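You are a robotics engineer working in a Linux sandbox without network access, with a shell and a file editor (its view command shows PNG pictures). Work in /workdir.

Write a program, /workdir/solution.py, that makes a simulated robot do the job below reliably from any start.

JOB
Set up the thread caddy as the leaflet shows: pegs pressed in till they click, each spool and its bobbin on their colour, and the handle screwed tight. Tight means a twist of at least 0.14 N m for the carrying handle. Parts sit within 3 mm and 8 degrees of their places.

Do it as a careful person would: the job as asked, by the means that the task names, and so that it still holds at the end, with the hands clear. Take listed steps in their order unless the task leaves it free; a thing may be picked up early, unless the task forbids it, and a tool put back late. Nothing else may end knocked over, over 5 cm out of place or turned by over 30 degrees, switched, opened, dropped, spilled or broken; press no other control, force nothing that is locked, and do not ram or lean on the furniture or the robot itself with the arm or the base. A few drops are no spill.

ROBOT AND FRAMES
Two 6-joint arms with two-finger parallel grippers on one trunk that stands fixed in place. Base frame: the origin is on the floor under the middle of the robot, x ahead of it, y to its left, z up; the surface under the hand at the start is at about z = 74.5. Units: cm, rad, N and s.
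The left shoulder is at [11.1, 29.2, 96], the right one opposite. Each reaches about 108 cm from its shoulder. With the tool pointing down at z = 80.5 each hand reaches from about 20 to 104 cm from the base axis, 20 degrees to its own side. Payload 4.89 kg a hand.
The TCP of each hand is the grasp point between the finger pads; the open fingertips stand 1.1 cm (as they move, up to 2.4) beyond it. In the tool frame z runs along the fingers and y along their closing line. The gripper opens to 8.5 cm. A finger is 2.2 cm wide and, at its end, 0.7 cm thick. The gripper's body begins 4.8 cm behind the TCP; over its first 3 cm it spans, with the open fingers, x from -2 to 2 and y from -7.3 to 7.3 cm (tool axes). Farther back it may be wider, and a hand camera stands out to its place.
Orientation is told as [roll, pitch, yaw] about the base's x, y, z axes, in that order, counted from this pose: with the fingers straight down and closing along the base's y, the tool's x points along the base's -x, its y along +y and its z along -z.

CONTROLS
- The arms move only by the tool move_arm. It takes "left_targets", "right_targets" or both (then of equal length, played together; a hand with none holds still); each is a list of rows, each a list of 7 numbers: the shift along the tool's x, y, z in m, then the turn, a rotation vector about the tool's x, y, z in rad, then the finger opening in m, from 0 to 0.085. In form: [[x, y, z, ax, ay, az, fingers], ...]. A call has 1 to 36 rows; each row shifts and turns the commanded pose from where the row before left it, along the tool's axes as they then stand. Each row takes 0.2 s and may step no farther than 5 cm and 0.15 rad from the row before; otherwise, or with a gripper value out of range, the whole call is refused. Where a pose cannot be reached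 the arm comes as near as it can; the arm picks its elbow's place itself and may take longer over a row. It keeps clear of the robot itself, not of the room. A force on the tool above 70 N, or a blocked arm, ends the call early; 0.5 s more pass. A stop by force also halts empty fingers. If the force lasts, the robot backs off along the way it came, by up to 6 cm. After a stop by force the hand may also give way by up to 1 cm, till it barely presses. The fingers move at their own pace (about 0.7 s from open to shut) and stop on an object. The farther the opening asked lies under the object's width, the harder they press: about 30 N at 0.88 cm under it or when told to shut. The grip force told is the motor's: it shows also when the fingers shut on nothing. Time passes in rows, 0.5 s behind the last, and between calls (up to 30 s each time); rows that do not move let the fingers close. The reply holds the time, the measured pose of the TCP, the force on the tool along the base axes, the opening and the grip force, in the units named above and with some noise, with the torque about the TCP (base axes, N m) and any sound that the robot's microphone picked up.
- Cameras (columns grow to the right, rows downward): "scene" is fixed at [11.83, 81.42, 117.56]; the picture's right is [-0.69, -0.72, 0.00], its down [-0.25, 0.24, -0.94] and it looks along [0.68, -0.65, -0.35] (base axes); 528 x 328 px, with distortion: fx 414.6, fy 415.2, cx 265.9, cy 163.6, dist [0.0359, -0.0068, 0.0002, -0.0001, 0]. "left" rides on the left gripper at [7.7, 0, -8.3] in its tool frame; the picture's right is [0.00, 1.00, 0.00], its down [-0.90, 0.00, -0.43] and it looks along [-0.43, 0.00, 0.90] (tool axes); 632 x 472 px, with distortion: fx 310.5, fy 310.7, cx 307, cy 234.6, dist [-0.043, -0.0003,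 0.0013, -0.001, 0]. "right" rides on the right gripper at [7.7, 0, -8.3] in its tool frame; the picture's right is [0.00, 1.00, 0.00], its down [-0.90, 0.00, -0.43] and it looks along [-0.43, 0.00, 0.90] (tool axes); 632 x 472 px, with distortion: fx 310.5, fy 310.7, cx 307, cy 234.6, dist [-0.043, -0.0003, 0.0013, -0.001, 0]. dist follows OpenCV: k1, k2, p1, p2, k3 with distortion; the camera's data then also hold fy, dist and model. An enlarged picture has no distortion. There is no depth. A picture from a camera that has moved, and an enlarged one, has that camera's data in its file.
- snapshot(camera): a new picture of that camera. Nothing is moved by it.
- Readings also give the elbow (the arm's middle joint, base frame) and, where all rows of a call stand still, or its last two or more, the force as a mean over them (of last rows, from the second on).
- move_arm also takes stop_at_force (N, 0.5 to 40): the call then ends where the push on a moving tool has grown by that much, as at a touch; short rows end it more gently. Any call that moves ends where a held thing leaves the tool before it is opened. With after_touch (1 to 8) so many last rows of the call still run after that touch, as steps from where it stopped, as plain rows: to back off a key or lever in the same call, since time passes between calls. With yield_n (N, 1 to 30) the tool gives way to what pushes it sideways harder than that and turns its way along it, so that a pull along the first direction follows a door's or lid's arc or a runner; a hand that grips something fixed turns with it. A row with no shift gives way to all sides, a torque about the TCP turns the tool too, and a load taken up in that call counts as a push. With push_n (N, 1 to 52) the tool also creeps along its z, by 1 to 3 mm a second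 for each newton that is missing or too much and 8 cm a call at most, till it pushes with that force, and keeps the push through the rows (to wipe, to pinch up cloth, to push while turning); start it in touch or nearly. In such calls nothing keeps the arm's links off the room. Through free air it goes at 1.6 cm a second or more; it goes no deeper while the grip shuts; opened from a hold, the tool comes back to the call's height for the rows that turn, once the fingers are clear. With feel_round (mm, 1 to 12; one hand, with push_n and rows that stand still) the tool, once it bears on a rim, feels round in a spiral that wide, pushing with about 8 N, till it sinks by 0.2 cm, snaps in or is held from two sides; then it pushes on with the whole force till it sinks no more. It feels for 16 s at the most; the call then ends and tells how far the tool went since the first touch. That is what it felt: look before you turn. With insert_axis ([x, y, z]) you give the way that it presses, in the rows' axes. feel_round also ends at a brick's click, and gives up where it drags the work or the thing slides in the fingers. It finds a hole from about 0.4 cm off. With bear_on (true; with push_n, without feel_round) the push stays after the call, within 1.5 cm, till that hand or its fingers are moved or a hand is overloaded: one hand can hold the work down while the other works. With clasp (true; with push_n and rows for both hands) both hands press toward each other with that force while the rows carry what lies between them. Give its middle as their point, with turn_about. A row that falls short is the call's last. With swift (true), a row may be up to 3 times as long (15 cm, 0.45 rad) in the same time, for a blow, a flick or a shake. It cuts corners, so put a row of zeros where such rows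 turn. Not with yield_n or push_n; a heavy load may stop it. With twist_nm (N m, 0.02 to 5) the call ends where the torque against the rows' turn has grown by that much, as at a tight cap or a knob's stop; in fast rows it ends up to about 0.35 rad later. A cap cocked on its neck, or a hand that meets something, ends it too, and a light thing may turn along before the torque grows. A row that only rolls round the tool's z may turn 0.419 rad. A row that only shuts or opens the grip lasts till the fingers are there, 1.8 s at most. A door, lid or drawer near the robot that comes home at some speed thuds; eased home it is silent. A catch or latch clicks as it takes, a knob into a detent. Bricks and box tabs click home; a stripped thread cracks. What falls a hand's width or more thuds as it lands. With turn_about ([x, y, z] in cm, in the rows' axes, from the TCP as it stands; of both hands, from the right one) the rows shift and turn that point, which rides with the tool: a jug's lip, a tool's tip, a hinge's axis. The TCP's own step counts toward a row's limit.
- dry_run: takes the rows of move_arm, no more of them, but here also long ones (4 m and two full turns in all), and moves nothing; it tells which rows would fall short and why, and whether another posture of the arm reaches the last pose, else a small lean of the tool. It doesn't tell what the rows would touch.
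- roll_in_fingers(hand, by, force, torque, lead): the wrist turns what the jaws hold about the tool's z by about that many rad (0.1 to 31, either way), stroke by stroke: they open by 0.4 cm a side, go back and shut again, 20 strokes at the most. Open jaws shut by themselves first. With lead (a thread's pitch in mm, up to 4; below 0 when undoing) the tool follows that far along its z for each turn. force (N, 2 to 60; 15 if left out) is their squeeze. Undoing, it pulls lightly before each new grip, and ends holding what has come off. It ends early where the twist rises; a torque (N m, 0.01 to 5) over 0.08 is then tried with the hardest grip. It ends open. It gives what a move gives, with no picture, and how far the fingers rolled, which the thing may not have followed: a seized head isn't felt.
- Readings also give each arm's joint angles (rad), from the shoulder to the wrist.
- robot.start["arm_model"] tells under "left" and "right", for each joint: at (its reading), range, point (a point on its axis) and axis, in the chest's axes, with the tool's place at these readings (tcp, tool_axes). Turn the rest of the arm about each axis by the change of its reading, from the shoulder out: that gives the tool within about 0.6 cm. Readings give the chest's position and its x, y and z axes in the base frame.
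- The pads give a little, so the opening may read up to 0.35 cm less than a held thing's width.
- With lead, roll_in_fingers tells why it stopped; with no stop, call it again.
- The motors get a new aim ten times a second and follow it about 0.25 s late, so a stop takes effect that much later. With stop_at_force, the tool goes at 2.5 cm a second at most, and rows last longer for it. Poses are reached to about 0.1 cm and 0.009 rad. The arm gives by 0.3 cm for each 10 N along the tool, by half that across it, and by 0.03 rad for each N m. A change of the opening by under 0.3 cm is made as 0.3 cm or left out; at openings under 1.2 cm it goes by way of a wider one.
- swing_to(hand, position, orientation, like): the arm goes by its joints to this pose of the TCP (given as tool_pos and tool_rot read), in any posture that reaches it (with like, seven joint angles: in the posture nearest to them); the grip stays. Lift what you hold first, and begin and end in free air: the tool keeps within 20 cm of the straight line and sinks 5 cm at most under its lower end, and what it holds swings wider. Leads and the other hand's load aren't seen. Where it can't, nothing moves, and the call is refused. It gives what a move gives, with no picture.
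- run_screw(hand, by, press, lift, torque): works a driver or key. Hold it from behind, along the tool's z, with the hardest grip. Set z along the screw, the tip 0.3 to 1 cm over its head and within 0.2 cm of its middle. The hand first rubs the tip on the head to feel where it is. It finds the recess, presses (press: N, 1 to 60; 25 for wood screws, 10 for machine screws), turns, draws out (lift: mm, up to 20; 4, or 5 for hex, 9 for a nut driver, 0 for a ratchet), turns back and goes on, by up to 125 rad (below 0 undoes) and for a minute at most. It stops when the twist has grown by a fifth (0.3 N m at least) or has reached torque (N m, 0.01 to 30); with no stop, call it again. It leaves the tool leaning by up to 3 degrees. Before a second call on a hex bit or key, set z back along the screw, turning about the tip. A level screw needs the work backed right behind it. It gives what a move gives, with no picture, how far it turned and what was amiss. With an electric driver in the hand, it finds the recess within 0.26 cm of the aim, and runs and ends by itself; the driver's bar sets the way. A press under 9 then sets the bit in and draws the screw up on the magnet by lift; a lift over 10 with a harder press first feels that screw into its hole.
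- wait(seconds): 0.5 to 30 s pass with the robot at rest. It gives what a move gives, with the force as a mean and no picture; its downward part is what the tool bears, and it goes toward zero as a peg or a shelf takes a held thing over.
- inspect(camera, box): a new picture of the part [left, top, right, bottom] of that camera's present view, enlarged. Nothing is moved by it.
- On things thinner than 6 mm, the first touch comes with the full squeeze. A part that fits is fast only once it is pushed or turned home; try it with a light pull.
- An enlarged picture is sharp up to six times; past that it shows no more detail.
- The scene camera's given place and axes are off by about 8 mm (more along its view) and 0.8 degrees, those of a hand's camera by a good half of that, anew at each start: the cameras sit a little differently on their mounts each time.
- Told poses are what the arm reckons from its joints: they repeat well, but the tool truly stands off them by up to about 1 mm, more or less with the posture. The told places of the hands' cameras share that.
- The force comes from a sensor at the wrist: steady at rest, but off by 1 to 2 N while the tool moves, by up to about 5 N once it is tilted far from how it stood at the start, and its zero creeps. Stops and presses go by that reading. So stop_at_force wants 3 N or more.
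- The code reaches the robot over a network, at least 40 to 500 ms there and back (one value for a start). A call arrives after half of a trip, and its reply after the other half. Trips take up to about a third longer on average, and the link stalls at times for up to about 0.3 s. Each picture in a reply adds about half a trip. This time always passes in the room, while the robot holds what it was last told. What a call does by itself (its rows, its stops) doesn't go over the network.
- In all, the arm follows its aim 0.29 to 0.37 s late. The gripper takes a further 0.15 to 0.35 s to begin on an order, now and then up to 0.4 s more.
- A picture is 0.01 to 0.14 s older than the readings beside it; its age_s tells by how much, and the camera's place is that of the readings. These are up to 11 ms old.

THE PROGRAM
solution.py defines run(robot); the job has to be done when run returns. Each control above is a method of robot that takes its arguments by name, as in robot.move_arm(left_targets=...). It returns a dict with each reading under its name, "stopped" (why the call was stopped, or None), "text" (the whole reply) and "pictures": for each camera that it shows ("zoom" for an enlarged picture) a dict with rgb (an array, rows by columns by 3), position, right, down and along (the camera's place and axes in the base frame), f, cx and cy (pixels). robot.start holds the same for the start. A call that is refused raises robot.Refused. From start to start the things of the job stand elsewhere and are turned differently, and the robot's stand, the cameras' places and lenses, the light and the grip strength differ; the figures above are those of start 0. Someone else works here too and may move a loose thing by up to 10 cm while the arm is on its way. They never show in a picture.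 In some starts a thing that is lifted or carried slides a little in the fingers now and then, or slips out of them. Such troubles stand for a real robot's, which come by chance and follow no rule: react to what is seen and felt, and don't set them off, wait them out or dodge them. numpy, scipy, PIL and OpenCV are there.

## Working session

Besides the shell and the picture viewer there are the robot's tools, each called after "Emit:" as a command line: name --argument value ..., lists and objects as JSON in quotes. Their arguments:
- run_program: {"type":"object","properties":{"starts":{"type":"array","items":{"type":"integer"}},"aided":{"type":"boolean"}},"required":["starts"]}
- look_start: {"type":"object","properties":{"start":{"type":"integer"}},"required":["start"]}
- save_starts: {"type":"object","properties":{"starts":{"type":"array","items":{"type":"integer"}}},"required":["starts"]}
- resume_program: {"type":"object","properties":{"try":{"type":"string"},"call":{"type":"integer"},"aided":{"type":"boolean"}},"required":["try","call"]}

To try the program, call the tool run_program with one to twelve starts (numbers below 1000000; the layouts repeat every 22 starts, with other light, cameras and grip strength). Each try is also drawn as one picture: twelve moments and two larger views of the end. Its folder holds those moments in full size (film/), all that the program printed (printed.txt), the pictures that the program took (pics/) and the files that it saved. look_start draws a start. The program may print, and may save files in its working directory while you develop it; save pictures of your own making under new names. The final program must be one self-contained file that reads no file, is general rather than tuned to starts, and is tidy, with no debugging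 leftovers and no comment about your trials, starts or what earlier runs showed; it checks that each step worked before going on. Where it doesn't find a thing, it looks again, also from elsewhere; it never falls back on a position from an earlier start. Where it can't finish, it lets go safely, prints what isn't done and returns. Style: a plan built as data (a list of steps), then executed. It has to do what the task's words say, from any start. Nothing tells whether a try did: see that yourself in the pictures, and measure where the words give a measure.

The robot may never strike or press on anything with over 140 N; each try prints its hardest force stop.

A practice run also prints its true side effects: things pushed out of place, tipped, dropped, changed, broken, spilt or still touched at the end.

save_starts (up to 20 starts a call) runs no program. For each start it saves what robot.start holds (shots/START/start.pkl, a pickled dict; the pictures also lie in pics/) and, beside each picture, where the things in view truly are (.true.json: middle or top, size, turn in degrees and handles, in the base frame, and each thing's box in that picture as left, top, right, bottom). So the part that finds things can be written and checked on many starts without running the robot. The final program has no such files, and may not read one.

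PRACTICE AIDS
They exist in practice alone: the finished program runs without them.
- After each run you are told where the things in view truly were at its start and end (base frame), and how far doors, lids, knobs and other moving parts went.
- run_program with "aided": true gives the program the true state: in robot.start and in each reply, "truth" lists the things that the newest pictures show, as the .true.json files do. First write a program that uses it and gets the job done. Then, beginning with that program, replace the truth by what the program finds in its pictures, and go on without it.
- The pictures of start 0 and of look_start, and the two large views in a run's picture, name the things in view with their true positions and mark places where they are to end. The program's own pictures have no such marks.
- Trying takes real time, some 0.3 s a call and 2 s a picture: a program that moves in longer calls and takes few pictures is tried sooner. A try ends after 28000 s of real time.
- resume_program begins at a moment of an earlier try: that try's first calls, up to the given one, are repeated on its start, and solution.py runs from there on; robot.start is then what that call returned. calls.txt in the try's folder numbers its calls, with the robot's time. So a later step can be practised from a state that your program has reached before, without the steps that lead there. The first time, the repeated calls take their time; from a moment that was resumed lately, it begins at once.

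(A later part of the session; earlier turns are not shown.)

```bash
cd /workdir && cat src/a_geometry.py src/b_parts.py
```

```text
"""Sets up the thread caddy as its leaflet shows. Lengths are in cm, in the robot's base frame."""
import copy
import functools
import itertools
from dataclasses import dataclass, field, replace

import cv2
import numpy as np
from scipy.spatial.transform import Rotation

X, Y, Z = np.eye(3)
TABLE_Z = 74.5
MAT_Z = 75.2
COLOURS = ("red", "yellow", "green", "blue", "purple")


class Trouble(Exception):
    """A step did not work out."""


class Lost(Trouble):
    """Things are not where they were thought to be."""


# ---------------------------------------------------------------- geometry

def unit(v):
    return v / np.maximum(np.linalg.norm(v, axis=-1, keepdims=True), 1e-9)


def turn(vector):
    return Rotation.from_rotvec(vector).as_matrix()


def angle_between(a, b):
    return float(np.arccos(np.clip(unit(a) @ unit(b), -1, 1)))


def wrapped(angle):
    return (angle + np.pi) % (2 * np.pi) - np.pi


def swing(a, b):
    """The shortest rotation that takes direction a to direction b."""
    pivot = np.cross(a, b)
    return turn(unit(pivot if np.linalg.norm(pivot) > 1e-7 else X) * angle_between(a, b))


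def spread(length, step, least=1):
    """Evenly spaced fractions of a length, about a step apart."""
    count = max(least, int(np.ceil(length / step)))
    return (np.arange(count) + 0.5) / count


class Lathe:
    """A solid of revolution about z.

    Its outline runs from the bottom outward and up, as (radius, height, paint of the following
    side, whether the corner shows as an edge).
    """

    CELL = 0.01

    def __init__(self, outline, at=(0, 0, 0)):
        self.corners = np.array([c[:2] for c in outline], float)
        self.paints = [c[2] for c in outline]
        self.rims = [c[3] for c in outline]
        self.at = np.array(at, float)
        cells = np.round(self.corners / self.CELL).astype(np.int32) + [0, 4]
        filled = np.zeros(tuple(cells.max(0)[::-1] + 5), np.uint8)
        cv2.fillPoly(filled, [cells], 1)
        self.filled = cv2.erode(filled, np.ones((5, 5), np.uint8)) > 0

    def contains(self, points):
        p = points - self.at
        row = np.clip(p[..., 2] / self.CELL + 4.5, 0, self.filled.shape[0] - 1).astype(int)
        col = np.minimum(np.hypot(p[..., 0], p[..., 1]) / self.CELL + 0.5, self.filled.shape[1] - 1)
        return self.filled[row, col.astype(int)]

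    def sides(self):
        for a, b, paint in zip(self.corners, np.roll(self.corners, -1, 0), self.paints):
            if max(a[0], b[0]) > 0:
                yield a, b, unit(np.array([b[1] - a[1], a[0] - b[0]])), paint

    def edges(self, eye, step):
        """Points and directions of the rims and of the contours that an eye there would see."""
        eye = eye - self.at
        points, directions = [], []
        normals = unit((np.roll(self.corners, -1, 0) - self.corners)[:, ::-1] * [1, -1])
        for (r, h), shows, before, after in zip(self.corners, self.rims, np.roll(normals, 1, 0), normals):
            if r > 0:
                a = 2 * np.pi * spread(2 * np.pi * r, step, 20)
                to_eye = np.c_[eye[0] * np.cos(a) + eye[1] * np.sin(a) - r, np.full_like(a, eye[2] - h)]
                a = a[shows | ((to_eye @ before) * (to_eye @ after) < 0)]
                points.append(np.c_[r * np.cos(a), r * np.sin(a), np.full_like(a, h)])
                directions.append(np.c_[-np.sin(a), np.cos(a), 0 * a])
        for a, b, normal, _ in self.sides():
            if normal[0] < 0.1 or np.linalg.norm(b - a) < 0.2:
                continue
            cosine = (normal @ a - normal[1] * eye[2]) / (normal[0] * np.hypot(*eye[:2]) + 1e-9)
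            if abs(cosine) < 0.97:
                r, h = (a + np.outer(spread(np.linalg.norm(b - a), step), b - a)).T
                for side in (-1, 1):
                    t = np.arctan2(eye[1], eye[0]) + side * np.arccos(cosine)
                    points.append(np.c_[r * np.cos(t), r * np.sin(t), h])
                    along = unit(np.r_[(b - a)[0] * np.cos(t), (b - a)[0] * np.sin(t), (b - a)[1]])
                    directions.append(np.tile(along, (len(r), 1)))
        return np.concatenate(points) + self.at, np.concatenate(directions)

    def surface(self, step):
        """Points spread over the surface, and the paint at each."""
        points, paints = [], []
        for a, b, _, paint in self.sides():
            for r, h in a + np.outer(spread(np.linalg.norm(b - a), step), b - a):
                t = 2 * np.pi * spread(2 * np.pi * r, step, 4)
                points.append(np.c_[r * np.cos(t), r * np.sin(t), np.full_like(t, h)])
                paints += [paint] * len(t)
        return np.concatenate(points) + self.at, np.array(paints)


class Box:
    """A block between two values of each of x, y and z."""

    def __init__(self, xs, ys, zs, paint="wood"):
        self.low, self.high = np.sort(np.array([xs, ys, zs], float), 1).T
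        self.paint = paint

    def contains(self, points):
        return ((points > self.low + 0.02) & (points < self.high - 0.02)).all(-1)

    def edges(self, eye, step):
        """Points and directions of the edges of the top."""
        points, directions = [], []
        for along, across in ((0, 1), (1, 0)):
            size = self.high[along] - self.low[along]
            for limit in (self.low, self.high):
                line = np.tile(self.high, (len(spread(size, 2 * step)), 1))
                line[:, along] -= size * spread(size, 2 * step)
                line[:, across] = limit[across]
                points.append(line)
                directions.append(np.tile(np.eye(3)[along], (len(line), 1)))
        return np.concatenate(points), np.concatenate(directions)

    def surface(self, step):
        lines = [np.linspace(a, b, int(np.ceil((b - a) / step)) + 1) for a, b in zip(self.low, self.high)]
        grid = np.stack(np.meshgrid(*lines), -1).reshape(-1, 3)
        points = grid[~self.contains(grid)]
        return points, np.full(len(points), self.paint)


class Shape:
    """Solids that make up one rigid thing. A round part has its foot at the origin and its axis along z."""

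    def __init__(self, *solids):
        self.solids = solids
        self._surfaces = {}
        points = self.surface(0.5)[0]
        self.low, self.high = points.min(0) - 0.3, points.max(0) + 0.3
        self.size = float(np.linalg.norm(self.high - self.low))
        if isinstance(solids[0], Lathe):
            self.radius, self.height = solids[0].corners.max(0)

    def surface(self, step):
        if step not in self._surfaces:
            points, paints = zip(*(s.surface(step) for s in self.solids))
            self._surfaces[step] = np.concatenate(points), np.concatenate(paints)
        return self._surfaces[step]

    def contains(self, points):
        inside = ((points > self.low) & (points < self.high)).all(-1)
        near = points[inside]
        inside[inside] = np.any([s.contains(near) for s in self.solids], 0)
        return inside


@dataclass
class Body:
    """A shape at a place, with its axes as the columns of a rotation."""

    shape: Shape
    place: np.ndarray
    axes: np.ndarray = field(default_factory=lambda: np.eye(3))
    colour: str = ""

    @property
    def axis(self):
        return self.axes[:, 2]

    @property
    def middle(self):
        return self.to_base((self.shape.low + self.shape.high) / 2)

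    @property
    def yaw(self):
        return float(np.arctan2(self.axes[1, 0], self.axes[0, 0]))

    def to_base(self, points):
        return np.asarray(points, float) @ self.axes.T + self.place

    def to_local(self, points):
        return (np.asarray(points, float) - self.place) @ self.axes

    def moved(self, shift, rotation=np.eye(3), about=None):
        about = self.middle if about is None else about
        return replace(self, place=about + rotation @ (self.place - about) + shift, axes=rotation @ self.axes)

    def points(self, step=0.25):
        return self.to_base(self.shape.surface(step)[0])

    def edges(self, eye, step):
        points, directions = zip(*(s.edges(self.to_local(eye), step) for s in self.shape.solids))
        return self.to_base(np.concatenate(points)), np.concatenate(directions) @ self.axes.T


def hidden(points, eye, bodies):
    """Which points the bodies hide from an eye."""
    covered = np.zeros(len(points), bool)
    rays, distances = unit(eye - points), np.linalg.norm(eye - points, axis=1)
    for body in bodies:
        size = body.shape.size / 2
        to_body = body.middle - points
        nearest = (to_body * rays).sum(1)
        near = ~covered & ((to_body ** 2).sum(1) - nearest ** 2 < size ** 2) & (nearest > -size)
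        if near.any():
            steps = np.r_[0.05, 0.1, 0.17, np.arange(0.27, min(nearest[near].max() + size, distances.min() - 2), 0.25)]
            samples = points[near, None] + steps[:, None] * rays[near, None]
            covered[near] = body.shape.contains(body.to_local(samples)).any(1)
    return covered


# ---------------------------------------------------------------- the kit

def reel(bore, flange, thick, thread, height, paint):
    return Shape(Lathe([(bore, 0, paint, True), (flange, 0, paint, True), (flange, thick, paint, True),
                        (thread, thick, "thread", True), (thread, height - thick, paint, True),
                        (flange, height - thick, paint, True), (flange, height, paint, True),
                        (bore, height, "hole", True)]))


def turned(paint, *corners, at=(0, 0, 0)):
    return Lathe([(r, h, paint, bool(shows)) for r, h, shows in corners], at)


def ring(at, inner):
    return turned("brown", (inner, 0, 1), (inner + 0.4, 0, 1), (inner + 0.4, 0.8, 1), (inner, 0.8, 1), at=at)


PEG = Shape(turned("brown", (0, 0, 0), (0.17, 0, 1), (0.295, 0.15, 0), (0.295, 7.65, 0), (0.17, 7.8, 1), (0, 7.8, 0)))
SPOOL = reel(0.39, 1.595, 0.4, 1.475, 4.4, "wood")
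BOBBIN = reel(0.395, 1.045, 0.12, 0.965, 1.2, "metal")
PINCUSHION = Shape(Lathe([(0, 0, "brown", False), (2.49, 0, "brown", True), (2.49, 2.2, "cushion", True),
                          (2.4, 2.25, "cushion", False), (2.25, 2.9, "cushion", False), (1.75, 3.5, "cushion", False),
                          (0.95, 3.9, "cushion", False), (0, 4.0, "cushion", False)]))
THIMBLE = Shape(turned("metal", (0.72, 0, 1), (0.97, 0, 0), (0.97, 0.25, 1), (0.89, 0.25, 1), (0.86, 1.6, 0),
                       (0.77, 2.12, 1), (0, 2.3, 0), (0, 2.0, 0), (0.65, 1.9, 0)))
TAPE = Shape(Lathe([(0, 0, "pink", False), (2.2, 0, "pink", True), (2.2, 1.83, "pink", True), (2.05, 2.0, "pink", True),
                    (0.8, 2.0, "metal", False), (0.8, 2.1, "metal", True), (0, 2.1, "metal", False)]))
HANDLE = Shape(turned("brown", (0.3, 0, 1), (1.32, 0, 1), (1.32, 1.2, 1), (1.2, 1.2, 0), (0.7, 2.0, 0), (0.58, 4.9, 0),
                      (0.78, 7.3, 0), (1.57, 8.2, 0), (1.69, 9.1, 0), (1.55, 10.0, 1), (0.85, 10.5, 0), (0, 10.5, 0),
                      (0, 1, 0), (0.3, 1, 0)))

# The caddy's frame has its origin on the mat under the green hole; x points to its back and y to its red end.
DECK, RISER = 2.0, 3.83
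HOLES = {colour: np.array([0, 5.8 * (2 - i), RISER]) for i, colour in enumerate(COLOURS)}
BIG_RING, SMALL_RING = np.array([-8.4, 10.5, DECK]), np.array([-8.4, -11.0, DECK])
POST, STUD = np.array([-8.4, -4.6, DECK]), np.array([-7.8, 2.0, DECK])
CADDY = Shape(Box((-12.58, 2.9), (-14.97, 14.97), (0, DECK)), Box((-2.81, 2.81), (-14.8, 14.8), (DECK, RISER)),
              *[turned(colour, (0.31, 0, 0), (1.99, 0, 0), (1.99, 0.02, 1), (0.31, 0.02, 1), at=hole)
                for colour, hole in HOLES.items()],
              ring(BIG_RING, 2.59), ring(SMALL_RING, 2.29),
              turned("brown", (0, 0, 0), (0.595, 0, 1), (0.595, 1.2, 1), (0.39, 1.4, 1), (0, 1.4, 0), at=POST),
              turned("metal", (0, 0, 0), (0.295, 0, 0), (0.295, 0.68, 0), (0.19, 0.8, 1), (0, 0.8, 0), at=STUD))
RACK = Shape(Box((-1.5, 1.5), (-11, 11), (0, 1.6)))
RACK_HOLES = [np.array([0, 4.5 * k, 0.3]) for k in (2, 1, 0, -1, -2)]


@dataclass(frozen=True)
class Kind:
    """A sort of loose part.

    It is spotted by a patch of its paint, of about the area given. Its entry is how far it goes down over, or
    into, the thing that takes it. Its grips are (height on its axis, width there, how far the fingertips go
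    past that point, cost).
    """

    name: str
    shape: Shape
    paint: str
    patch: float
    reversible: bool
    entry: float
    grips: tuple


KINDS = {kind.name: kind for kind in (
    Kind("pincushion", PINCUSHION, "cushion", 22, False, 0.8,
         ((2.1, 4.98, 1.15, 0), (2.1, 4.98, 0.85, 0.5), (2.0, 4.98, 0.55, 2), (1.3, 4.98, 1.0, 2))),
    Kind("tape measure", TAPE, "pink", 20, False, 0.8,
         ((1.8, 4.4, 0.85, 0), (1.8, 4.4, 0.6, 1), (1.0, 4.4, 0.8, 2), (1.7, 4.4, 1.1, 2))),
    Kind("spool", SPOOL, "thread", 8, True, 6.38,
         ((4.2, 3.19, 2.2, 0), (4.2, 3.19, 1.3, 0.6), (3.0, 3.19, 1.3, 0.4), (3.0, 3.19, 0.9, 0.6), (3.0, 3.19, 0.6, 1.5))),
    Kind("handle", HANDLE, "brown", 26, False, 0.8,
         ((9.1, 3.38, 1.5, 0), (9.1, 3.38, 0.9, 1.5), (4.4, 1.25, 0.9, 0.2), (4.4, 1.25, 0.6, 0.8))),
    Kind("peg", PEG, "brown", 4, True, 1.42,
         ((4.1, 0.6, 1.9, 0), (4.1, 0.6, 1.1, 0.5), (5.5, 0.6, 1.3, 1), (3.9, 0.6, 0.17, 3), (3.9, 0.6, 0.12, 4))),
    Kind("bobbin", BOBBIN, "thread", 1.3, True, 1.98,
         ((1.1, 2.09, 0.95, 0), (1.1, 2.09, 0.75, 0.5), (1.1, 2.09, 0.55, 1.5), (1.1, 2.09, 0.4, 3), (0.6, 2.09, 0.6, 1))),
    Kind("thimble", THIMBLE, "shine", 2.2, False, 1.4,
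         ((1.4, 1.76, 1.05, 0), (1.4, 1.76, 0.75, 0.5), (1.3, 1.76, 0.5, 1.5))),
)}
```

```bash
cd /workdir && cat src/c_vision.py src/d_finding.py
```

```text
# ---------------------------------------------------------------- pictures

# The hue, saturation and value of each paint, in a picture where the mat is an even grey.
GREY = 120.0
PAINTS = {"red": ((-3, 13), (0.5, 1), (30, 400)), "yellow": ((45, 62), (0.5, 1), (40, 400)),
          "green": ((85, 155), (0.33, 1), (30, 400)), "blue": ((203, 232), (0.36, 1), (35, 400)),
          "purple": ((255, 295), (0.33, 1), (35, 400)), "cushion": ((-18, -6), (0.5, 1), (50, 400)),
          "pink": ((-38, -10), (0.2, 0.48), (75, 400)), "brown": ((12, 30), (0.38, 1), (25, 130)),
          "wood": ((31, 52), (0.17, 0.62), (105, 400)), "metal": ((-180, 180), (0, 0.14), (0, 400)),
          "shine": ((-180, 180), (0, 0.16), (172, 400)), "grey": ((-180, 180), (0, 0.05), (50, 180))}


def ramp(values, low, high):
    return np.clip((values - low) / (high - low), 0, 1)


def guess_white(rgb):
    """The gains that make a picture's large grey areas neutral and of a set brightness."""
    pixels = rgb[::4, ::4].reshape(-1, 3).astype(float)
    top = pixels.max(1)
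    grey = pixels[(top > 60) & (top < 185) & (np.ptp(pixels, axis=1) < 0.27 * top)]
    return np.median(grey, 0) / GREY if len(grey) > 200 else np.ones(3)


def sample(image, pixels):
    """The image's values at these pixels, which may have any leading shape."""
    flat = pixels.reshape(-1, 2).astype(np.float32)
    width = 512
    padded = np.zeros((-(-len(flat) // width) * width or width, 2), np.float32)
    padded[:len(flat)] = flat
    values = cv2.remap(image, padded.reshape(-1, width, 2), None, cv2.INTER_LINEAR, borderMode=cv2.BORDER_REPLICATE)
    return values.reshape((-1,) + image.shape[2:])[:len(flat)].reshape(pixels.shape[:-1] + image.shape[2:])


class View:
    """A picture with its camera. The mount is how far the camera sits off its told place and axes."""

    def __init__(self, picture, mount=np.zeros(6), blockers=(), white=np.ones(3)):
        u, _, v = np.linalg.svd(np.array([picture["right"], picture["down"], picture["along"]], float).T)
        self.told_eye, self.told_axes = np.array(picture["position"], float), u @ v
        self.focal = np.array([picture["f"], picture.get("fy", picture["f"])], float)
        self.centre = np.array([picture["cx"], picture["cy"]], float)
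        self.dist = np.array(picture.get("dist", np.zeros(5)), float)
        self.rgb = picture["rgb"]
        self.size = np.array(self.rgb.shape[1::-1])
        self.blockers, self.white = list(blockers), white
        self._maps = {}
        self.remount(mount)

    def remount(self, mount):
        self.eye = self.told_eye + self.told_axes @ mount[:3]
        self.axes = self.told_axes @ turn(mount[3:])

    def project(self, points):
        q = (points - self.eye) @ self.axes
        u, v = np.moveaxis(np.clip(q[..., :2] / np.maximum(q[..., 2:], 1e-3), -1.8, 1.8), -1, 0)
        k1, k2, p1, p2, k3 = self.dist
        r2 = u * u + v * v
        radial = 1 + r2 * (k1 + r2 * (k2 + r2 * k3))
        return self.centre + self.focal * np.stack([u * radial + 2 * p1 * u * v + p2 * (r2 + 2 * u * u),
                                                    v * radial + 2 * p2 * u * v + p1 * (r2 + 2 * v * v)], -1)

    def rays(self, pixels):
        flat = (np.reshape(pixels, (-1, 1, 2)) - self.centre) / self.focal
        ideal = cv2.undistortPoints(flat, np.eye(3), self.dist).reshape(-1, 2)
        return unit(np.c_[ideal, np.ones(len(ideal))] @ self.axes.T)

    def on_level(self, pixels, height):
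        rays = self.rays(pixels)
        return self.eye + rays * ((height - self.eye[2]) / np.minimum(rays[:, 2], -0.05))[:, None]

    def frames(self, points, margin=3):
        pixels = self.project(points)
        return ((pixels > margin) & (pixels < self.size - 1 - margin)).all(-1)

    def shows(self, points, bodies=()):
        seen = self.frames(points)
        seen[seen] = ~hidden(points[seen], self.eye, list(bodies) + self.blockers)
        return seen

    def pixel_size(self, point):
        return float((point - self.eye) @ self.axes[:, 2] / self.focal[0])

    def _kept(self, key, make):
        if key not in self._maps:
            self._maps[key] = make()
        return self._maps[key]

    def smoothed(self, sigma):
        """The picture, white balanced and blurred by about so many pixels."""
        sigma = 2 ** (round(2 * np.log2(max(sigma, 0.5))) / 2)
        return self._kept(sigma, lambda: cv2.GaussianBlur((self.rgb / self.white).astype(np.float32), (0, 0), sigma))

    def likeness(self, paint):
        """How much each pixel looks like the paint, from 0 to 1."""
        def make():
            hue, saturation, value = cv2.split(cv2.cvtColor(self.smoothed(1), cv2.COLOR_RGB2HSV))
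            hues, saturations, values = PAINTS[paint]
            hue = (hue - np.mean(hues) + 180) % 360 - 180 + np.mean(hues)
            shares = [ramp(channel, low - soft, low) * ramp(channel, high + soft, high) for channel, (low, high), soft
                      in ((hue, hues, 6), (saturation, saturations, 0.12), (value, values, 20))]
            return np.prod(shares, 0).astype(np.float32)
        return self._kept(paint, make)

    def grain(self, sigma):
        """At each pixel, the doubled direction across any edge, as a vector that is long where the edge is clear."""
        def make():
            dx, dy = (cv2.Sobel(self.smoothed(sigma), -1, *order, scale=sigma / 8) for order in ((1, 0), (0, 1)))
            doubled = np.dstack([(dx * dx - dy * dy).sum(2), 2 * (dx * dy).sum(2)])
            return cv2.GaussianBlur(doubled / ((dx * dx + dy * dy).sum(2, keepdims=True) + 7.0 ** 2), (0, 0), sigma)
        sigma = max(1, round(sigma))
        return self._kept(("grain", sigma), make)


@dataclass
class Edges:
    """Model edge points, the directions across them, and how far off the picture's edges lie."""

    points: np.ndarray
    across: np.ndarray
    offsets: np.ndarray
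    weights: np.ndarray


def match_edges(view, points, directions, reach):
    """Looks across each model edge point, up to the reach, for the likeliest edge in the picture."""
    across = unit(np.cross(directions, points - view.eye))
    pixel = view.pixel_size(points.mean(0))
    reach = max(reach, 2.5 * pixel)
    step = max(0.7 * pixel, reach / 12)
    offsets = step * np.arange(-int(reach / step) - 2, int(reach / step) + 3)
    image = view.smoothed(max(0.8, 0.7 * step / pixel))
    line = points[:, None] + offsets[:, None] * across[:, None]
    profile = sum(sample(image, view.project(line + k * step * directions[:, None])) for k in (-1.5, 0, 1.5)) / 3
    slope = np.linalg.norm(profile[:, 2:] - profile[:, :-2], axis=2)
    before, here, after = slope[:, :-2], slope[:, 1:-1], slope[:, 2:]
    strength = here ** 2 / (here ** 2 + 8.0 ** 2) * ((here >= before) & (here > after))
    best = (strength * here ** 0.25 * np.exp(-(offsets[2:-2] / reach) ** 2)).argmax(1)
    at = np.arange(len(points)), best
    fine = 0.5 * (before - after)[at] / np.minimum((before - 2 * here + after)[at], -1e-6)
    return Edges(points, across, offsets[2:-2][best] + step * np.clip(fine, -1, 1), strength[at])


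def seen_edges(body, view, others, step):
    points, directions = body.edges(view.eye, step)
    seen = view.shows(points, [body] + list(others))
    seen &= np.linalg.norm(np.cross(directions, unit(points - view.eye)), axis=1) > 0.2
    return points[seen], directions[seen]


def robust_solve(rows, offsets, weights, scale, so_far, spreads):
    """The small change that best explains the offsets, with the total change held near zero by its spreads."""
    change = np.zeros(rows.shape[1])
    weights = weights * min(1.0, 40 / max(weights.sum(), 1e-6)) / max(0.015, scale / 2) ** 2
    for width in (3 * scale, 2 * scale, scale, scale):
        w = weights / (1 + ((offsets - rows @ change) / width) ** 2) ** 2
        change = np.linalg.solve(rows.T @ (rows * w[:, None]) + np.diag(spreads ** -2.0),
                                 rows.T @ (w * offsets) - so_far / spreads ** 2)
    return change


def fit(body, views, others, spreads, reaches=(0.25, 0.15, 0.08, 0.05, 0.04), frame=np.eye(3), step=0.2, pivot=None):
    """Moves a body until its edges lie on those of the pictures.

    The spreads say how far it may shift along and turn about the frame's axes; it turns about the pivot, a
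    point of its own. Gives the body and the share of its visible edges that the pictures bear out.
    """
    spreads, so_far, support = np.array(spreads, float), np.zeros(6), 0.0
    for reach in reaches:
        outlines = [(view, *seen_edges(body, view, others, step)) for view in views]
        found = [match_edges(*outline, reach) for outline in outlines if len(outline[1]) >= 8]
        if not found:
            return body, 0.0
        about = body.middle if pivot is None else body.to_base(pivot)
        rows = np.concatenate([np.c_[e.across @ frame, np.cross(e.points - about, e.across) @ frame] for e in found])
        offsets, weights = np.concatenate([e.offsets for e in found]), np.concatenate([e.weights for e in found])
        scale = max(reach / 2, 0.6 * min(view.pixel_size(body.middle) for view in views))
        change = robust_solve(rows, offsets, weights, scale, so_far, spreads)
        so_far += change
        body = body.moved(frame @ change[:3], turn(frame @ change[3:]), about)
        support = float(np.mean(weights * (np.abs(offsets - rows @ change) < 1.5 * scale)))
    return body, support


def seen_paints(body, view, others, step):
    """The visible points of each of the body's paints."""
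    points, paints = body.shape.surface(step)
    points = body.to_base(points)
    seen = view.shows(points, [body] + list(others)) & (paints != "hole")
    return {body.colour if paint == "thread" else paint: points[seen & (paints == paint)] for paint in set(paints[seen])}


def thinned(points, most):
    return points[np.linspace(0, len(points) - 1, min(most, len(points))).astype(int)]


def paint_match(body, views, others, shifts=np.zeros((1, 3))):
    """For each shift, how well the body's paints agree with the pictures there."""
    shares = {}
    for view in views:
        for paint, points in seen_paints(body, view, others, 0.25 if body.shape.size < 8 else 0.4).items():
            found = sample(view.likeness(paint), view.project(thinned(points, 50) + shifts[:, None])).mean(1)
            shares.setdefault(paint, []).append((found, len(points)))
    means = [sum(found * count for found, count in seen) / sum(count for _, count in seen) for seen in shares.values()]
    return np.mean(means, 0) if means else np.zeros(len(shifts))


def slide(body, views, others, shifts, blur=0.1):
    """Tries the body at each shift. Gives it where its edges and paints agree best with the pictures, and how well."""
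    agreement = []
    for view in views:
        points, directions = (thinned(a, 110) for a in seen_edges(body, view, others, 0.25))
        if len(points) >= 8:
            u, v = unit(view.project(points + 0.01 * directions) - view.project(points)).T
            grain = sample(view.grain(blur / view.pixel_size(body.middle)), view.project(points + shifts[:, None]))
            agreement.append(grain[..., 0] * (v * v - u * u) - grain[..., 1] * 2 * u * v)
    if not agreement:
        return body, 0.0
    scores = 0.6 * np.concatenate(agreement, 1).mean(1) + 0.4 * paint_match(body, views, others, shifts)
    return body.moved(shifts[scores.argmax()]), float(scores.max())


def disc(radius, step, first=X, second=Y):
    """Shifts that fill a disc."""
    line = step * np.arange(-int(radius / step), int(radius / step) + 1)
    a, b = (grid.ravel() for grid in np.meshgrid(line, line))
    inside = np.hypot(a, b) <= radius
    return np.outer(a[inside], first) + np.outer(b[inside], second)


# ---------------------------------------------------------------- finding the caddy

def patches(view, mask, height, least):
    """The middle pixels, places and areas of a mask's patches, taken to lie at this height. The largest come first."""
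    _, _, stats, centres = cv2.connectedComponentsWithStats(mask.astype(np.uint8))
    if len(centres) < 2:
        return []
    places = view.on_level(centres[1:], height)
    sides = [view.on_level(centres[1:] + step, height) - places for step in np.eye(2)]
    areas = stats[1:, cv2.CC_STAT_AREA] * np.linalg.norm(np.cross(*sides), axis=1)
    return [(centres[1 + i], places[i], areas[i]) for i in np.argsort(-areas) if areas[i] >= least]


def spot_caddy(view):
    """The caddy as the row of coloured discs in this view places it, or None."""
    discs = [(HOLES[colour], place) for colour in COLOURS if colour != "yellow"
             for _, place, area in patches(view, view.likeness(colour) > 0.3, MAT_Z + RISER, 8.5) if area < 16]
    best = None
    for (hole_a, a), (hole_b, b) in itertools.combinations(discs, 2):
        if abs(np.linalg.norm(a - b) - (hole_a - hole_b)[1]) > 0.9 or hole_a[1] == hole_b[1]:
            continue
        axes = turn(np.arctan2(b[0] - a[0], a[1] - b[1]) * Z)
        caddy = Body(CADDY, (a + b - axes @ (hole_a + hole_b)) / 2, axes)
        if sum(np.linalg.norm(caddy.to_base(hole) - place) < 0.6 for hole, place in discs) >= 3:
            caddy, support = fit(caddy, [view], [], (1, 1, 1, 0.02, 0.02, 0.1), (0.6, 0.4, 0.3, 0.2, 0.15, 0.1), step=0.4)
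            if support > (best[0] if best else 0.35):
                best = support, caddy


def solve_mount(sightings):
    """How the camera sits on its mount, and where the caddy stands, from (view, caddy as it shows there)."""
    marks = np.array([HOLES["red"], HOLES["purple"], BIG_RING, SMALL_RING])
    first = sightings[0][1]
    caddy = Body(CADDY, np.r_[first.place[:2], MAT_Z], turn(first.yaw * Z))
    rows, offsets = [np.diag([0.04] * 3 + [3.0] * 3 + [1e-4] * 3)], [np.zeros(9)]
    for view, seen in sightings:
        for true, shown in zip(caddy.to_base(marks), seen.to_base(marks)):
            turning = np.cross(view.told_axes.T, shown - view.told_eye).T
            rows.append(np.c_[view.told_axes, turning, -X, -Y, -np.cross(Z, true - caddy.place)])
            offsets.append(true - shown)
    rows, offsets = np.concatenate(rows), np.concatenate(offsets)
    solution = np.linalg.lstsq(rows, offsets, rcond=None)[0]
    error = np.sqrt(np.mean((rows @ solution - offsets)[9:] ** 2))
    return solution[:6], caddy.moved(np.r_[solution[6:8], 0], turn(solution[8] * Z), caddy.place), error
```

```bash
cd /workdir && cat src/d_ground.py src/d_parts.py
```

```text
# ---------------------------------------------------------------- the table

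class Relief:
    """Heights over the table on a grid that lies square to the mat. The limits are the mat's corners."""

    CELL = 0.15
    LOW, HIGH = np.array([-42.0, -72.0]), np.array([32.0, 72.0])

    def __init__(self, frame, heights=None, limits=None):
        self.frame, self.limits = frame, limits
        self.xs, self.ys = (np.arange(low, high, self.CELL) for low, high in zip(self.LOW, self.HIGH))
        self.heights = np.full((len(self.xs), len(self.ys)), TABLE_Z, np.float32) if heights is None else heights
        self._widened = [self.heights]

    def cells(self, points):
        index = np.rint((self.frame.to_local(points)[..., :2] - self.LOW) / self.CELL).astype(int)
        return np.clip(index[..., 0], 0, len(self.xs) - 1), np.clip(index[..., 1], 0, len(self.ys) - 1)

    def grid(self, height):
        return self.frame.to_base(np.stack(np.meshgrid(self.xs, self.ys, [height - MAT_Z], indexing="ij"), -1)[:, :, 0])

    def plus(self, bodies):
        heights = self.heights.copy()
        for body in bodies:
            points = body.points(0.1)
            np.maximum.at(heights, self.cells(points), points[:, 2])
        return Relief(self.frame, heights, self.limits)

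    def cleared(self, body):
        """The relief without whatever will be inside a part that is put there."""
        points = body.points(0.1)
        outline = cv2.convexHull(np.stack(self.cells(points)[::-1], 1).astype(np.int32))
        inside = cv2.fillConvexPoly(np.zeros(self.heights.shape, np.uint8), outline, 1) > 0
        return Relief(self.frame, np.where(inside, np.minimum(self.heights, np.float32(points[:, 2].min())), self.heights),
                      self.limits)

    def widened(self, cells):
        """The heights with everything grown sideways by so many cells."""
        while len(self._widened) <= cells:
            kernel = cv2.MORPH_CROSS if len(self._widened) % 2 else cv2.MORPH_RECT
            self._widened.append(cv2.dilate(self._widened[-1], cv2.getStructuringElement(kernel, (3, 3))))
        return self._widened[cells]

    def depth(self, points, margin=0.0):
        """How far the points would have to rise to be above all that is within the margin of them."""
        return float((self.widened(round(margin / self.CELL))[self.cells(points)] - points[:, 2]).max())

    def room(self, points):
        """How many cells of sideways room the points have on a way straight down to where they are, up to 8."""
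        cells, levels = self.cells(points), points[:, 2] - 0.06
        for margin in (8, 6, 4, 3, 2, 1):
            if (self.widened(margin)[cells] < levels).all():
                return margin
        return 0

    def rested(self, body):
        return body.moved(self.depth(body.points()) * Z)

    def under(self, view, pixel, lift):
        """The first point on a pixel's ray that is no more than the lift above the surface."""
        levels = lift + np.arange(MAT_Z + 4, TABLE_Z - 0.2, -0.1)
        points = view.on_level(np.tile(pixel, (len(levels), 1)), levels)
        return points[np.argmax(self.heights[self.cells(points)] + lift >= points[:, 2])]


def mosaic(relief, views, paints, height):
    """How well the views show each paint at each cell, at best; below zero where none frames the cell."""
    points = relief.grid(height)
    best = np.full((len(paints),) + points.shape[:2], -1.0)
    for view in views:
        pixels = view.project(points)
        framed = ((pixels > 2) & (pixels < view.size - 3)).all(-1)
        for layer, paint in zip(best, paints):
            layer[framed] = np.maximum(layer[framed], sample(view.likeness(paint), pixels[framed]))
    return best


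def map_ground(caddy, views):
    """The table with its mat and with the clutter round it, taken to be as high as it could well be."""
    relief = Relief(caddy)
    xs, ys = np.meshgrid(relief.xs, relief.ys, indexing="ij")
    wood, grey = mosaic(relief, views, ("wood", "grey"), MAT_Z)
    seen, grey = wood >= 0, grey > 0.5
    bare = (wood > 0.3) & ~grey
    limits = []
    for axis, line in enumerate((relief.xs, relief.ys)):
        for side, end in ((-1, CADDY.low[axis]), (1, CADDY.high[axis])):
            border = sum(np.roll(grey, side * k, axis) & np.roll(bare, -side * 2 * k, axis) & ~grey for k in (1, 3))
            limits.append(line[np.argmax(border.sum(1 - axis) * (side * (line - end) > 1))])
    front, back, right, left = limits
    mat = (xs > front) & (xs < back) & (ys > right) & (ys < left)
    near_mat = cv2.dilate(mat.astype(np.uint8), np.ones((7, 7), np.uint8)) > 0
    clutter = (~near_mat & ~bare & (xs > front) & (seen | (xs > back))).astype(np.uint8)
    cv2.drawContours(clutter, cv2.findContours(clutter, cv2.RETR_EXTERNAL, cv2.CHAIN_APPROX_SIMPLE)[0], -1, 1, -1)
    clutter = cv2.morphologyEx(clutter, cv2.MORPH_OPEN, cv2.getStructuringElement(cv2.MORPH_ELLIPSE, (39, 39)))
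    heap = np.minimum(1.5 + 1.6 * relief.CELL * cv2.distanceTransform(clutter, cv2.DIST_L2, 5), 13)
    slope = np.minimum(1.75 * (xs - back), 28)
    relief.heights[mat] = MAT_Z
    relief.heights[clutter > 0] = MAT_Z + np.maximum(heap, slope)[clutter > 0]
    relief.limits = np.array([[front, right], [back, left]])
    return relief


# ---------------------------------------------------------------- finding the parts

# How far a fit may shift a part along x, y and z and turn it about them.
STANDING = (0.4, 0.4, 0.005, 0.001, 0.001, 0.001)
RESTING = (0.4, 0.4, 0.005, 0.2, 0.2, 0.2)
LOOSE = (0.4, 0.4, 0.4, 0.2, 0.2, 0.2)
# Evidence that ends a search, and the least that counts as a sighting.
SURE, SEEN = 0.65, 0.48


def framing(views, body):
    return [view for view in views if view.frames(body.points(0.5)).mean() > 0.6]


def evidence(body, views, others):
    """How well the pictures bear a body out where it is, from 0 to 1."""
    _, support = fit(body, views, others, [1e-4] * 6, (0.05,))
    return float(np.sqrt(max(support, 0) * paint_match(body, views, others)[0]))


def clashes(body, others):
    """Whether a part would lie largely inside one of the others."""
    core = body.middle + 0.7 * (body.points() - body.middle)
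    return any(other.shape.contains(other.to_local(core)).mean() > 0.25 for other in others)


def narrowing(widest):
    """The reaches of a fit that starts this wide."""
    return tuple(np.geomspace(widest, 0.05, int(np.log(widest / 0.05) / 0.4) + 1))


def refine(body, views, others, ground):
    """Fits a part to the pictures; one that proves to stand level is set squarely on what is under it."""
    reaches = narrowing(min(0.075 * body.shape.size, 2 * body.shape.radius))
    body, _ = fit(body, views, others, LOOSE, reaches)
    rays = unit(np.array([body.middle - view.eye for view in views]))
    if (rays @ rays.T).min() > np.cos(0.2) and ground.heights[ground.cells(body.middle)] < MAT_Z + 1:
        for _ in range(2):
            body = body.moved(rays[0] / min(rays[0, 2], -0.3) * ground.depth(body.points()))
        body, _ = fit(body, views, others, RESTING, reaches[-3:])
    if abs(body.axis[2]) > np.cos(0.075):
        level = body.moved(np.zeros(3), swing(body.axis, np.sign(body.axis[2]) * Z))
        under = np.median(ground.heights[ground.cells(level.points())]) - level.points()[:, 2].min()
        if abs(under) < 0.3:
            body, _ = fit(level.moved(under * Z), views, others, STANDING, reaches[-3:])
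    return body


def attitudes(kind):
    """The ways that a part may lie: standing first, then all the others."""
    shape, others = kind.shape, [] if kind.reversible else [turn(np.pi * X)]
    for tilt in (0.3, 0.6, np.pi / 2) if shape.height < 3 * shape.radius else (np.pi / 2,):
        sweep = np.pi if kind.reversible and tilt > 1 else 2 * np.pi
        yaws = sweep * spread(sweep * np.sin(tilt) * max(shape.height / 2, shape.radius), 0.75, 6)
        others += [turn(yaw * Z) @ turn(tilt * Y) for yaw in yaws]
    return [np.eye(3)], others


def unexplained(view, bodies):
    """A mask of the pixels that none of these parts covers."""
    mask = np.zeros(view.rgb.shape[:2], np.uint8)
    for body in bodies:
        points = body.points(0.25)
        if view.frames(points, -50).any():
            outline = cv2.convexHull(np.rint(view.project(points)).astype(np.int32))
            cv2.fillConvexPoly(mask, outline, 1)
            cv2.polylines(mask, [outline], True, 1, int(0.4 / view.pixel_size(body.middle)) + 1)
    return mask == 0


def leads(kind, colour, views, known, ground):
    """Patches of a part's paint that no known part explains, as (view, pixel), the most promising first."""
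    found = []
    for view in views:
        mask = (view.likeness(colour or kind.paint) > 0.4) & unexplained(view, known)
        mask = cv2.morphologyEx(mask.astype(np.uint8), cv2.MORPH_OPEN, np.ones((2, 2), np.uint8))
        for pixel, _, area in patches(view, mask, MAT_Z, kind.patch / 20)[:30]:
            place = ground.under(view, pixel, 0.3)
            level = ground.widened(2)[ground.cells(place)] - MAT_Z
            if area < 5 * kind.patch and level < 6 and ground.frame.to_local(place)[0] > ground.limits[0, 0] - 5:
                cut_off = not view.frames(place, kind.shape.size / 3 / view.pixel_size(place))
                found.append((abs(np.log(area / kind.patch)) + 2 * (level > 1) + cut_off, place, view, pixel))
    kept = []
    for lead in sorted(found, key=lambda lead: lead[0]):
        if sum(np.linalg.norm((lead[1] - other[1])[:2]) < 3 for other in kept) < 2:
            kept.append(lead)
    return [lead[2:] for lead in kept]


def find_part(kind, colour, views, fixed, known, ground):
    """The likeliest place of a part in these views and the evidence for it. The known parts are ruled out."""
    shape, others = kind.shape, list(fixed) + list(known)
    patches_seen = leads(kind, colour, views, known, ground)
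    standing, lying = attitudes(kind)
    best = None, 0.0
    for ways, tried in ((standing, patches_seen[:8]), (lying, patches_seen[:2]), (lying, patches_seen[2:10])):
        guesses = []
        for (view, pixel), axes in itertools.product(tried, ways):
            body = Body(shape, np.zeros(3), axes, colour)
            body = body.moved(ground.under(view, pixel, np.ptp(body.points()[:, 2]) / 2) - body.middle)
            guesses.append((*slide(body, [view], [], disc(min(0.5 + 0.3 * shape.size, 2.5), 0.14)), view))
        guesses = [guess for guess in sorted(guesses, key=lambda guess: -guess[1])[:20] if not clashes(guess[0], others)]
        for body, _, view in guesses[:5]:
            seeing = framing(views, body) or [view]
            if len(seeing) > 1:
                body, _ = slide(body, seeing, others, np.outer(np.arange(-1.2, 1.3, 0.1), unit(body.middle - view.eye)))
            body = refine(body, seeing, others, ground)
            likely = 0.8 if body.axis[2] < -0.5 and not kind.reversible else 1
            best = max(best, (body, likely * evidence(body, seeing, others)), key=lambda found: found[1])
            if best[1] > SURE + 0.1:
                break
        if best[1] > SURE:
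            break
    return best


def find_near(body, views, others, ground, radius=0.6):
    """A part that should be about where this body is, and the evidence for it."""
    seeing = framing(views, body)
    if not seeing:
        return body, 0.0
    body = refine(slide(body, seeing, others, disc(radius, 0.1))[0], seeing, others, ground)
    return body, evidence(body, seeing, others)


def find_rack(caddy, views, ground):
    """The pegs' rack: a bar of wood on the mat beside the caddy. None if there is none."""
    wood = mosaic(ground, views, ("wood",), MAT_Z + RACK.high[2] - 0.3)[0] > 0.5
    open_mat = cv2.erode((np.abs(ground.plus([caddy]).widened(1) - MAT_Z) < 0.1).astype(np.uint8), np.ones((19, 19), np.uint8))
    mask = cv2.morphologyEx(open_mat * wood, cv2.MORPH_OPEN, np.ones((9, 9), np.uint8))
    best = None, 0.3
    for outline in cv2.findContours(mask, cv2.RETR_EXTERNAL, cv2.CHAIN_APPROX_NONE)[0]:
        centre, sides, degrees = cv2.minAreaRect(outline)
        if max(sides) * ground.CELL < 15:
            continue
        place = ground.frame.to_base(np.r_[ground.LOW + ground.CELL * np.array(centre[::-1]), 0])
        yaw = ground.frame.yaw - np.radians(degrees) + (np.pi / 2 if sides[0] < sides[1] else 0)
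        for off in np.arange(-0.15, 0.16, 0.03):
            rack = Body(RACK, place, turn((yaw + off) * Z))
            seeing = [view for view in views if view.frames(rack.points(0.5)).mean() > 0.3]
            best = max(best, slide(rack, seeing, [], disc(3, 0.25), 0.15), key=lambda found: found[1])
    return best[0] and fit(best[0], views, [], (0.3, 0.3, 0.01, 1e-4, 1e-4, 0.03), step=0.3)[0]
```

```bash
cd /workdir && cat src/e_arm.py src/f_scene.py
```

```text
# ---------------------------------------------------------------- arms

TOOL_DOWN = np.diag([-1.0, 1.0, -1.0])
CAMERA_PLACE = np.array([7.7, 0, -8.3])
WIDE_OPEN = 8.5
LOWER_BALL = unit(Box((-1, 1), (-1, 1), (-1, 0.01)).surface(0.25)[0])


@dataclass
class Pose:
    place: np.ndarray
    axes: np.ndarray

    def shifted(self, shift):
        return Pose(self.place + shift, self.axes)

    @property
    def yaw(self):
        return float(np.arctan2(-self.axes[0, 1], self.axes[1, 1]))


def tool_axes(yaw, lean):
    """The tool with a level closing line. A positive lean points the fingers away from the camera's side."""
    return turn(yaw * Z) @ turn(-lean * Y) @ TOOL_DOWN


def fingertip(gap):
    """How far the fingertips stand beyond the TCP at this opening."""
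    return float(np.sqrt(5.75 ** 2 - (gap / 2 - 0.55) ** 2) - 3.3)


def hand_shape(gap):
    return _hand_shape(round(float(gap) * 20) / 20)


@functools.lru_cache(maxsize=None)
def _hand_shape(gap):
    half, tip = gap / 2, fingertip(gap)
    blocks = [Box((-2, 2), (-3, 3), (-8.5, -4.8)), Box((-5.4, 3.6), (-3.6, 3.6), (-14, -8)),
              Box((3.6, 9.7), (-1.4, 1.4), (-12, -9.3)), Box((6.9, 9.5), (-1.4, 1.4), (-9.3, -8.4))]
    for side in (-1, 1):
        def finger(width, inner, outer, back, front):
            blocks.append(Box((-width, width), (side * inner, side * outer), (tip - back, tip - front)))
        finger(1.1, half, half + 0.75, 3.75, 0)
        finger(0.9, half + 0.7, half + 1.4, 4.2, 0.65)
        finger(2.0, half, half + 1.4, 6, 3.9)
        for k in range(3):
            finger(1.4, half, np.interp(k, (-0.7, 2), (half + 3.2, 7.3)), 11 if k == 2 else 5.4 + 1.3 * k, 4.1 + 1.3 * k)
    return Shape(*blocks)


class Arm:
    """One arm: its readings, its reach, its camera and its plain moves."""

    def __init__(self, robot, side):
        self.robot, self.side = robot, side
        self.sign = 1 if side == "left" else -1
        self.mount, self.white = np.zeros(6), np.ones(3)
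        model = robot.start["arm_model"][side]
        points, axes = np.array(model["point"]), np.array(model["axis"])
        self.root = points[0] + robot.start["chest position"]
        self.span = sum(np.linalg.norm(np.cross(points[b] - points[a], axes[1])) for a, b in ((1, 3), (3, 4)))
        self.sideways = (model["tcp"] - points[0]) @ axes[1]
        self.wrist_link = abs((points[6] - points[5]) @ axes[5])
        self.tool_length = abs((model["tcp"] - points[5]) @ axes[6])
        self.camera = View(robot.start["pictures"][side])
        self.read(robot.start)
        self.camera_axes = self.pose.axes.T @ self.camera.told_axes
        self.opening, self.load = WIDE_OPEN, None
        self.park = Pose(np.array([42, 52 * self.sign, 110.0]), TOOL_DOWN)

    def read(self, reply):
        tilt = Rotation.from_euler("xyz", reply[f"{self.side}_tool_rot"]).as_matrix()
        self.pose = Pose(np.array(reply[f"{self.side}_tool_pos"], float), tilt @ TOOL_DOWN)
        self.gap = reply[f"{self.side}_finger_gap"]
        self.force = np.array(reply[f"{self.side}_ft_force"], float)
        self.moment = np.array(reply[f"{self.side}_moment"], float)
        return reply

    def posture(self, pose):
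        """For a pose: the spare reach, the wrist's roll and side bend, the arm's heading and its two wrist joints."""
        tool = pose.axes[:, 2]
        wrist = pose.place - self.tool_length * tool
        out = wrist - self.root
        heading = np.arctan2(out[1], out[0]) - np.arcsin(np.clip(self.sideways / np.hypot(*out[:2]), -1, 1))
        across = np.array([-np.sin(heading), np.cos(heading), 0])
        link = unit(np.cross(tool, across))
        inner = wrist - self.wrist_link * link
        spare = self.span - np.linalg.norm(np.cross(inner - self.root, across))
        roll = np.arctan2(np.cross(pose.axes[:, 0], -link) @ tool, pose.axes[:, 0] @ -link)
        return spare, roll, np.arcsin(abs(tool @ across)), heading, (wrist, inner, inner - self.sideways * across)

    def reaches(self, pose, spare=1.5):
        left, roll, bend, _, _ = self.posture(pose)
        return spare < left < 55 and abs(roll) < 2.9 and bend < 1.2 and self.sign * pose.place[1] > -35

    def drawn_in(self, pose):
        """The pose, brought toward the shoulder as far as is needed to reach it."""
        for _ in range(4):
            short = 1.0 - self.posture(pose)[0]
            if short > 0:
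                pose = pose.shifted((short + 0.1) * unit((self.root - pose.place + self.tool_length * pose.axes[:, 2]) * [1, 1, 0]))
        return pose

    def bulk(self, pose, gap):
        """Points on the hand and round the joints of the wrist."""
        joints = (pose.place - 18 * pose.axes[:, 2], *self.posture(pose)[4])
        return np.concatenate([self.hand(pose, gap).points(0.35)]
                              + [joint + radius * LOWER_BALL for joint, radius in zip(joints, (5.5, 6.5, 6.5, 6.5))])

    def between(self, a, b, pace, swivel=0.14):
        """Poses from a to b along a straight line, turning the way that the wrist's range allows."""
        (_, roll_a, _, heading_a, _), (_, roll_b, _, heading_b, _) = self.posture(a), self.posture(b)
        allowed = roll_b - roll_a + heading_b - heading_a
        yaw = allowed + wrapped(b.yaw - a.yaw - allowed)
        rest = Rotation.from_matrix(turn(-yaw * Z) @ b.axes @ a.axes.T).as_rotvec()
        count = int(np.ceil(max(np.linalg.norm(b.place - a.place) / pace,
                                np.linalg.norm(rest + yaw * Z) / swivel, 1e-3)))
        return [Pose(a.place + t * (b.place - a.place), turn(t * yaw * Z) @ turn(t * rest) @ a.axes)
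                for t in np.arange(1, count + 1) / count]

    def play(self, rows, **options):
        rows = [[float(x) for x in row] + [self.opening / 100] for row in rows]
        return self.read(self.robot.move_arm(**{f"{self.side}_targets": rows}, **options))

    def move(self, *goals, pace=4.0, **options):
        """Passes through the goals in straight lines. Gives the last reply, which tells of any stop."""
        path = [self.pose]
        for goal in goals:
            path += self.between(path[-1], goal, pace)
        rows = [np.r_[(b.place - a.place) @ a.axes / 100, Rotation.from_matrix(a.axes.T @ b.axes).as_rotvec()]
                for a, b in zip(path, path[1:])]
        for first in range(0, len(rows), 36):
            reply = self.play(rows[first:first + 36], **options)
            if reply["stopped"]:
                break
        return reply

    def set_fingers(self, opening):
        self.opening = float(np.clip(opening, 0, WIDE_OPEN))
        return self.play([np.zeros(6)] * 3)

    def hand(self, pose=None, gap=None):
        pose = pose or self.pose
        return Body(hand_shape(self.gap if gap is None else gap), pose.place, pose.axes)

    def take(self, body):
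        """Notes that the hand holds this body."""
        self.load = replace(body, place=(body.place - self.pose.place) @ self.pose.axes, axes=self.pose.axes.T @ body.axes)

    def held(self, pose=None):
        pose = pose or self.pose
        return replace(self.load, place=pose.place + pose.axes @ self.load.place, axes=pose.axes @ self.load.axes)

    def pose_to_put(self, target):
        """The nearest pose that has the load where the target is."""
        axes = swing(self.held().axis, target.axis) @ self.pose.axes
        return Pose(target.place - axes @ self.load.place, axes)

    def camera_at(self, pose, gap=None):
        """What the camera's view would be at this pose, without a picture."""
        view = copy.copy(self.camera)
        view.told_eye, view.told_axes = pose.place + pose.axes @ CAMERA_PLACE, pose.axes @ self.camera_axes
        view.blockers = [self.hand(pose, gap)]
        view.remount(self.mount)
        return view

    def picture(self, target=None, width=None):
        """A new picture: the whole view, or an enlarged one that is so wide at the target."""
        if target is None:
            taken = self.robot.snapshot(camera=self.side)["pictures"][self.side]
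        else:
            camera = self.camera_at(self.pose)
            half = np.minimum(width / camera.pixel_size(target), camera.size[0]) * camera.size / camera.size[0] / 2
            centre = np.clip(camera.project(target), half, camera.size - half)
            box = [int(round(x)) for x in np.r_[centre - half, centre + half]]
            taken = self.robot.inspect(camera=self.side, box=box)["pictures"]["zoom"]
        return View(taken, self.mount, [self.hand()], self.white)

    def aimed_at(self, target, yaw, slant, distance, above_axis=0.1):
        """The pose from which the camera sees the target at this slant from straight down."""
        axes = tool_axes(yaw, slant + above_axis - angle_between(self.camera_axes[:, 2], Z))
        eye = target - distance * (turn(yaw * Z) @ [np.sin(slant), 0, -np.cos(slant)])
        return Pose(eye - axes @ CAMERA_PLACE, axes)


# ---------------------------------------------------------------- what is known of the table

@dataclass(frozen=True, eq=False)
class Step:
    """One part to put in: its seat in the caddy's frame, how it is made fast, and how proud it stands till then."""

    kind: Kind
    colour: str
    seat: np.ndarray
    finish: str = ""
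    proud: float = 0.0

    @property
    def name(self):
        return f"peg of the {self.colour} hole" if self.kind.name == "peg" else f"{self.colour} {self.kind.name}".strip()

    @property
    def thread(self):
        return self.colour if self.kind.paint == "thread" else ""


class Scene:
    """The ground, the caddy, the rack, the loose parts as last seen, and the steps that are done."""

    def __init__(self, steps, caddy):
        self.steps, self.caddy = steps, caddy
        self.ground = self.rack = self._footing = None
        self.loose, self.done = {}, []

    def seated(self, step, proud=0.0, caddy=None):
        caddy = caddy or self.caddy
        return Body(step.kind.shape, caddy.to_base(step.seat + proud * Z), caddy.axes, step.thread)

    def on_seat(self, step, body):
        """How high a part stands over its seat if it is upright and in line with it, else None."""
        body = head_up(body) if step.kind.reversible else body
        off = body.place - self.seated(step).place
        if np.hypot(*off[:2]) < 0.3 and body.axis[2] > np.cos(0.13) and -0.3 < off[2] < step.kind.entry - 0.3:
            return float(off[2])
        return None

    def fixtures(self):
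        return [self.caddy] + [self.rack] * (self.rack is not None)

    def parts(self, but=None):
        return ([self.seated(step) for step in self.done if step is not but]
                + [body for step, body in self.loose.items() if step is not but])

    def bodies(self, but=None):
        return self.fixtures() + self.parts(but)

    def footing(self):
        """The relief of all that a part may rest on."""
        key = [np.round(np.r_[body.place * 4, body.yaw * 60]).tolist() for body in self.fixtures()]
        if self._footing is None or self._footing[0] != key:
            self._footing = key, self.ground.plus(self.fixtures())
        return self._footing[1]

    def relief(self, but=None):
        return self.footing().plus(self.parts(but))

    def expected(self, step):
        """Where to look first for a part: where it was, on its seat, and for a peg in the rack."""
        places = [self.loose[step]] if step in self.loose else []
        places += [self.seated(step, proud) for proud in {0.0, step.proud} if self.ground and step in self.loose]
        if step.kind.name == "peg" and self.rack:
            holes = sorted(self.rack.to_base(RACK_HOLES), key=lambda hole: -self.caddy.to_local(hole)[1])
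            places += [Body(PEG, hole) for hole in holes]
        return places

    def read(self, views):
        """Finds the loose parts in pictures of the whole table. Gives the steps whose parts don't show."""
        found = {}
        wanted = [step for kind in KINDS.values() for step in self.steps if step.kind is kind and step not in self.done]

        def known():
            return [self.seated(step) for step in self.done] + list(found.values())

        for step in wanted:
            for guess in self.expected(step):
                others = self.fixtures() + known()
                body, sureness = find_near(guess, views, others, self.footing(), 1.2)
                if sureness > SURE - 0.1 and not clashes(body, known()):
                    found[step] = body
                    break
        for step in wanted:
            if step not in found:
                body, sureness = find_part(step.kind, step.thread, views, self.fixtures(), known(), self.footing())
                if sureness > SEEN:
                    found[step] = body
        self.loose = found
        return [step for step in wanted if step not in found]
```

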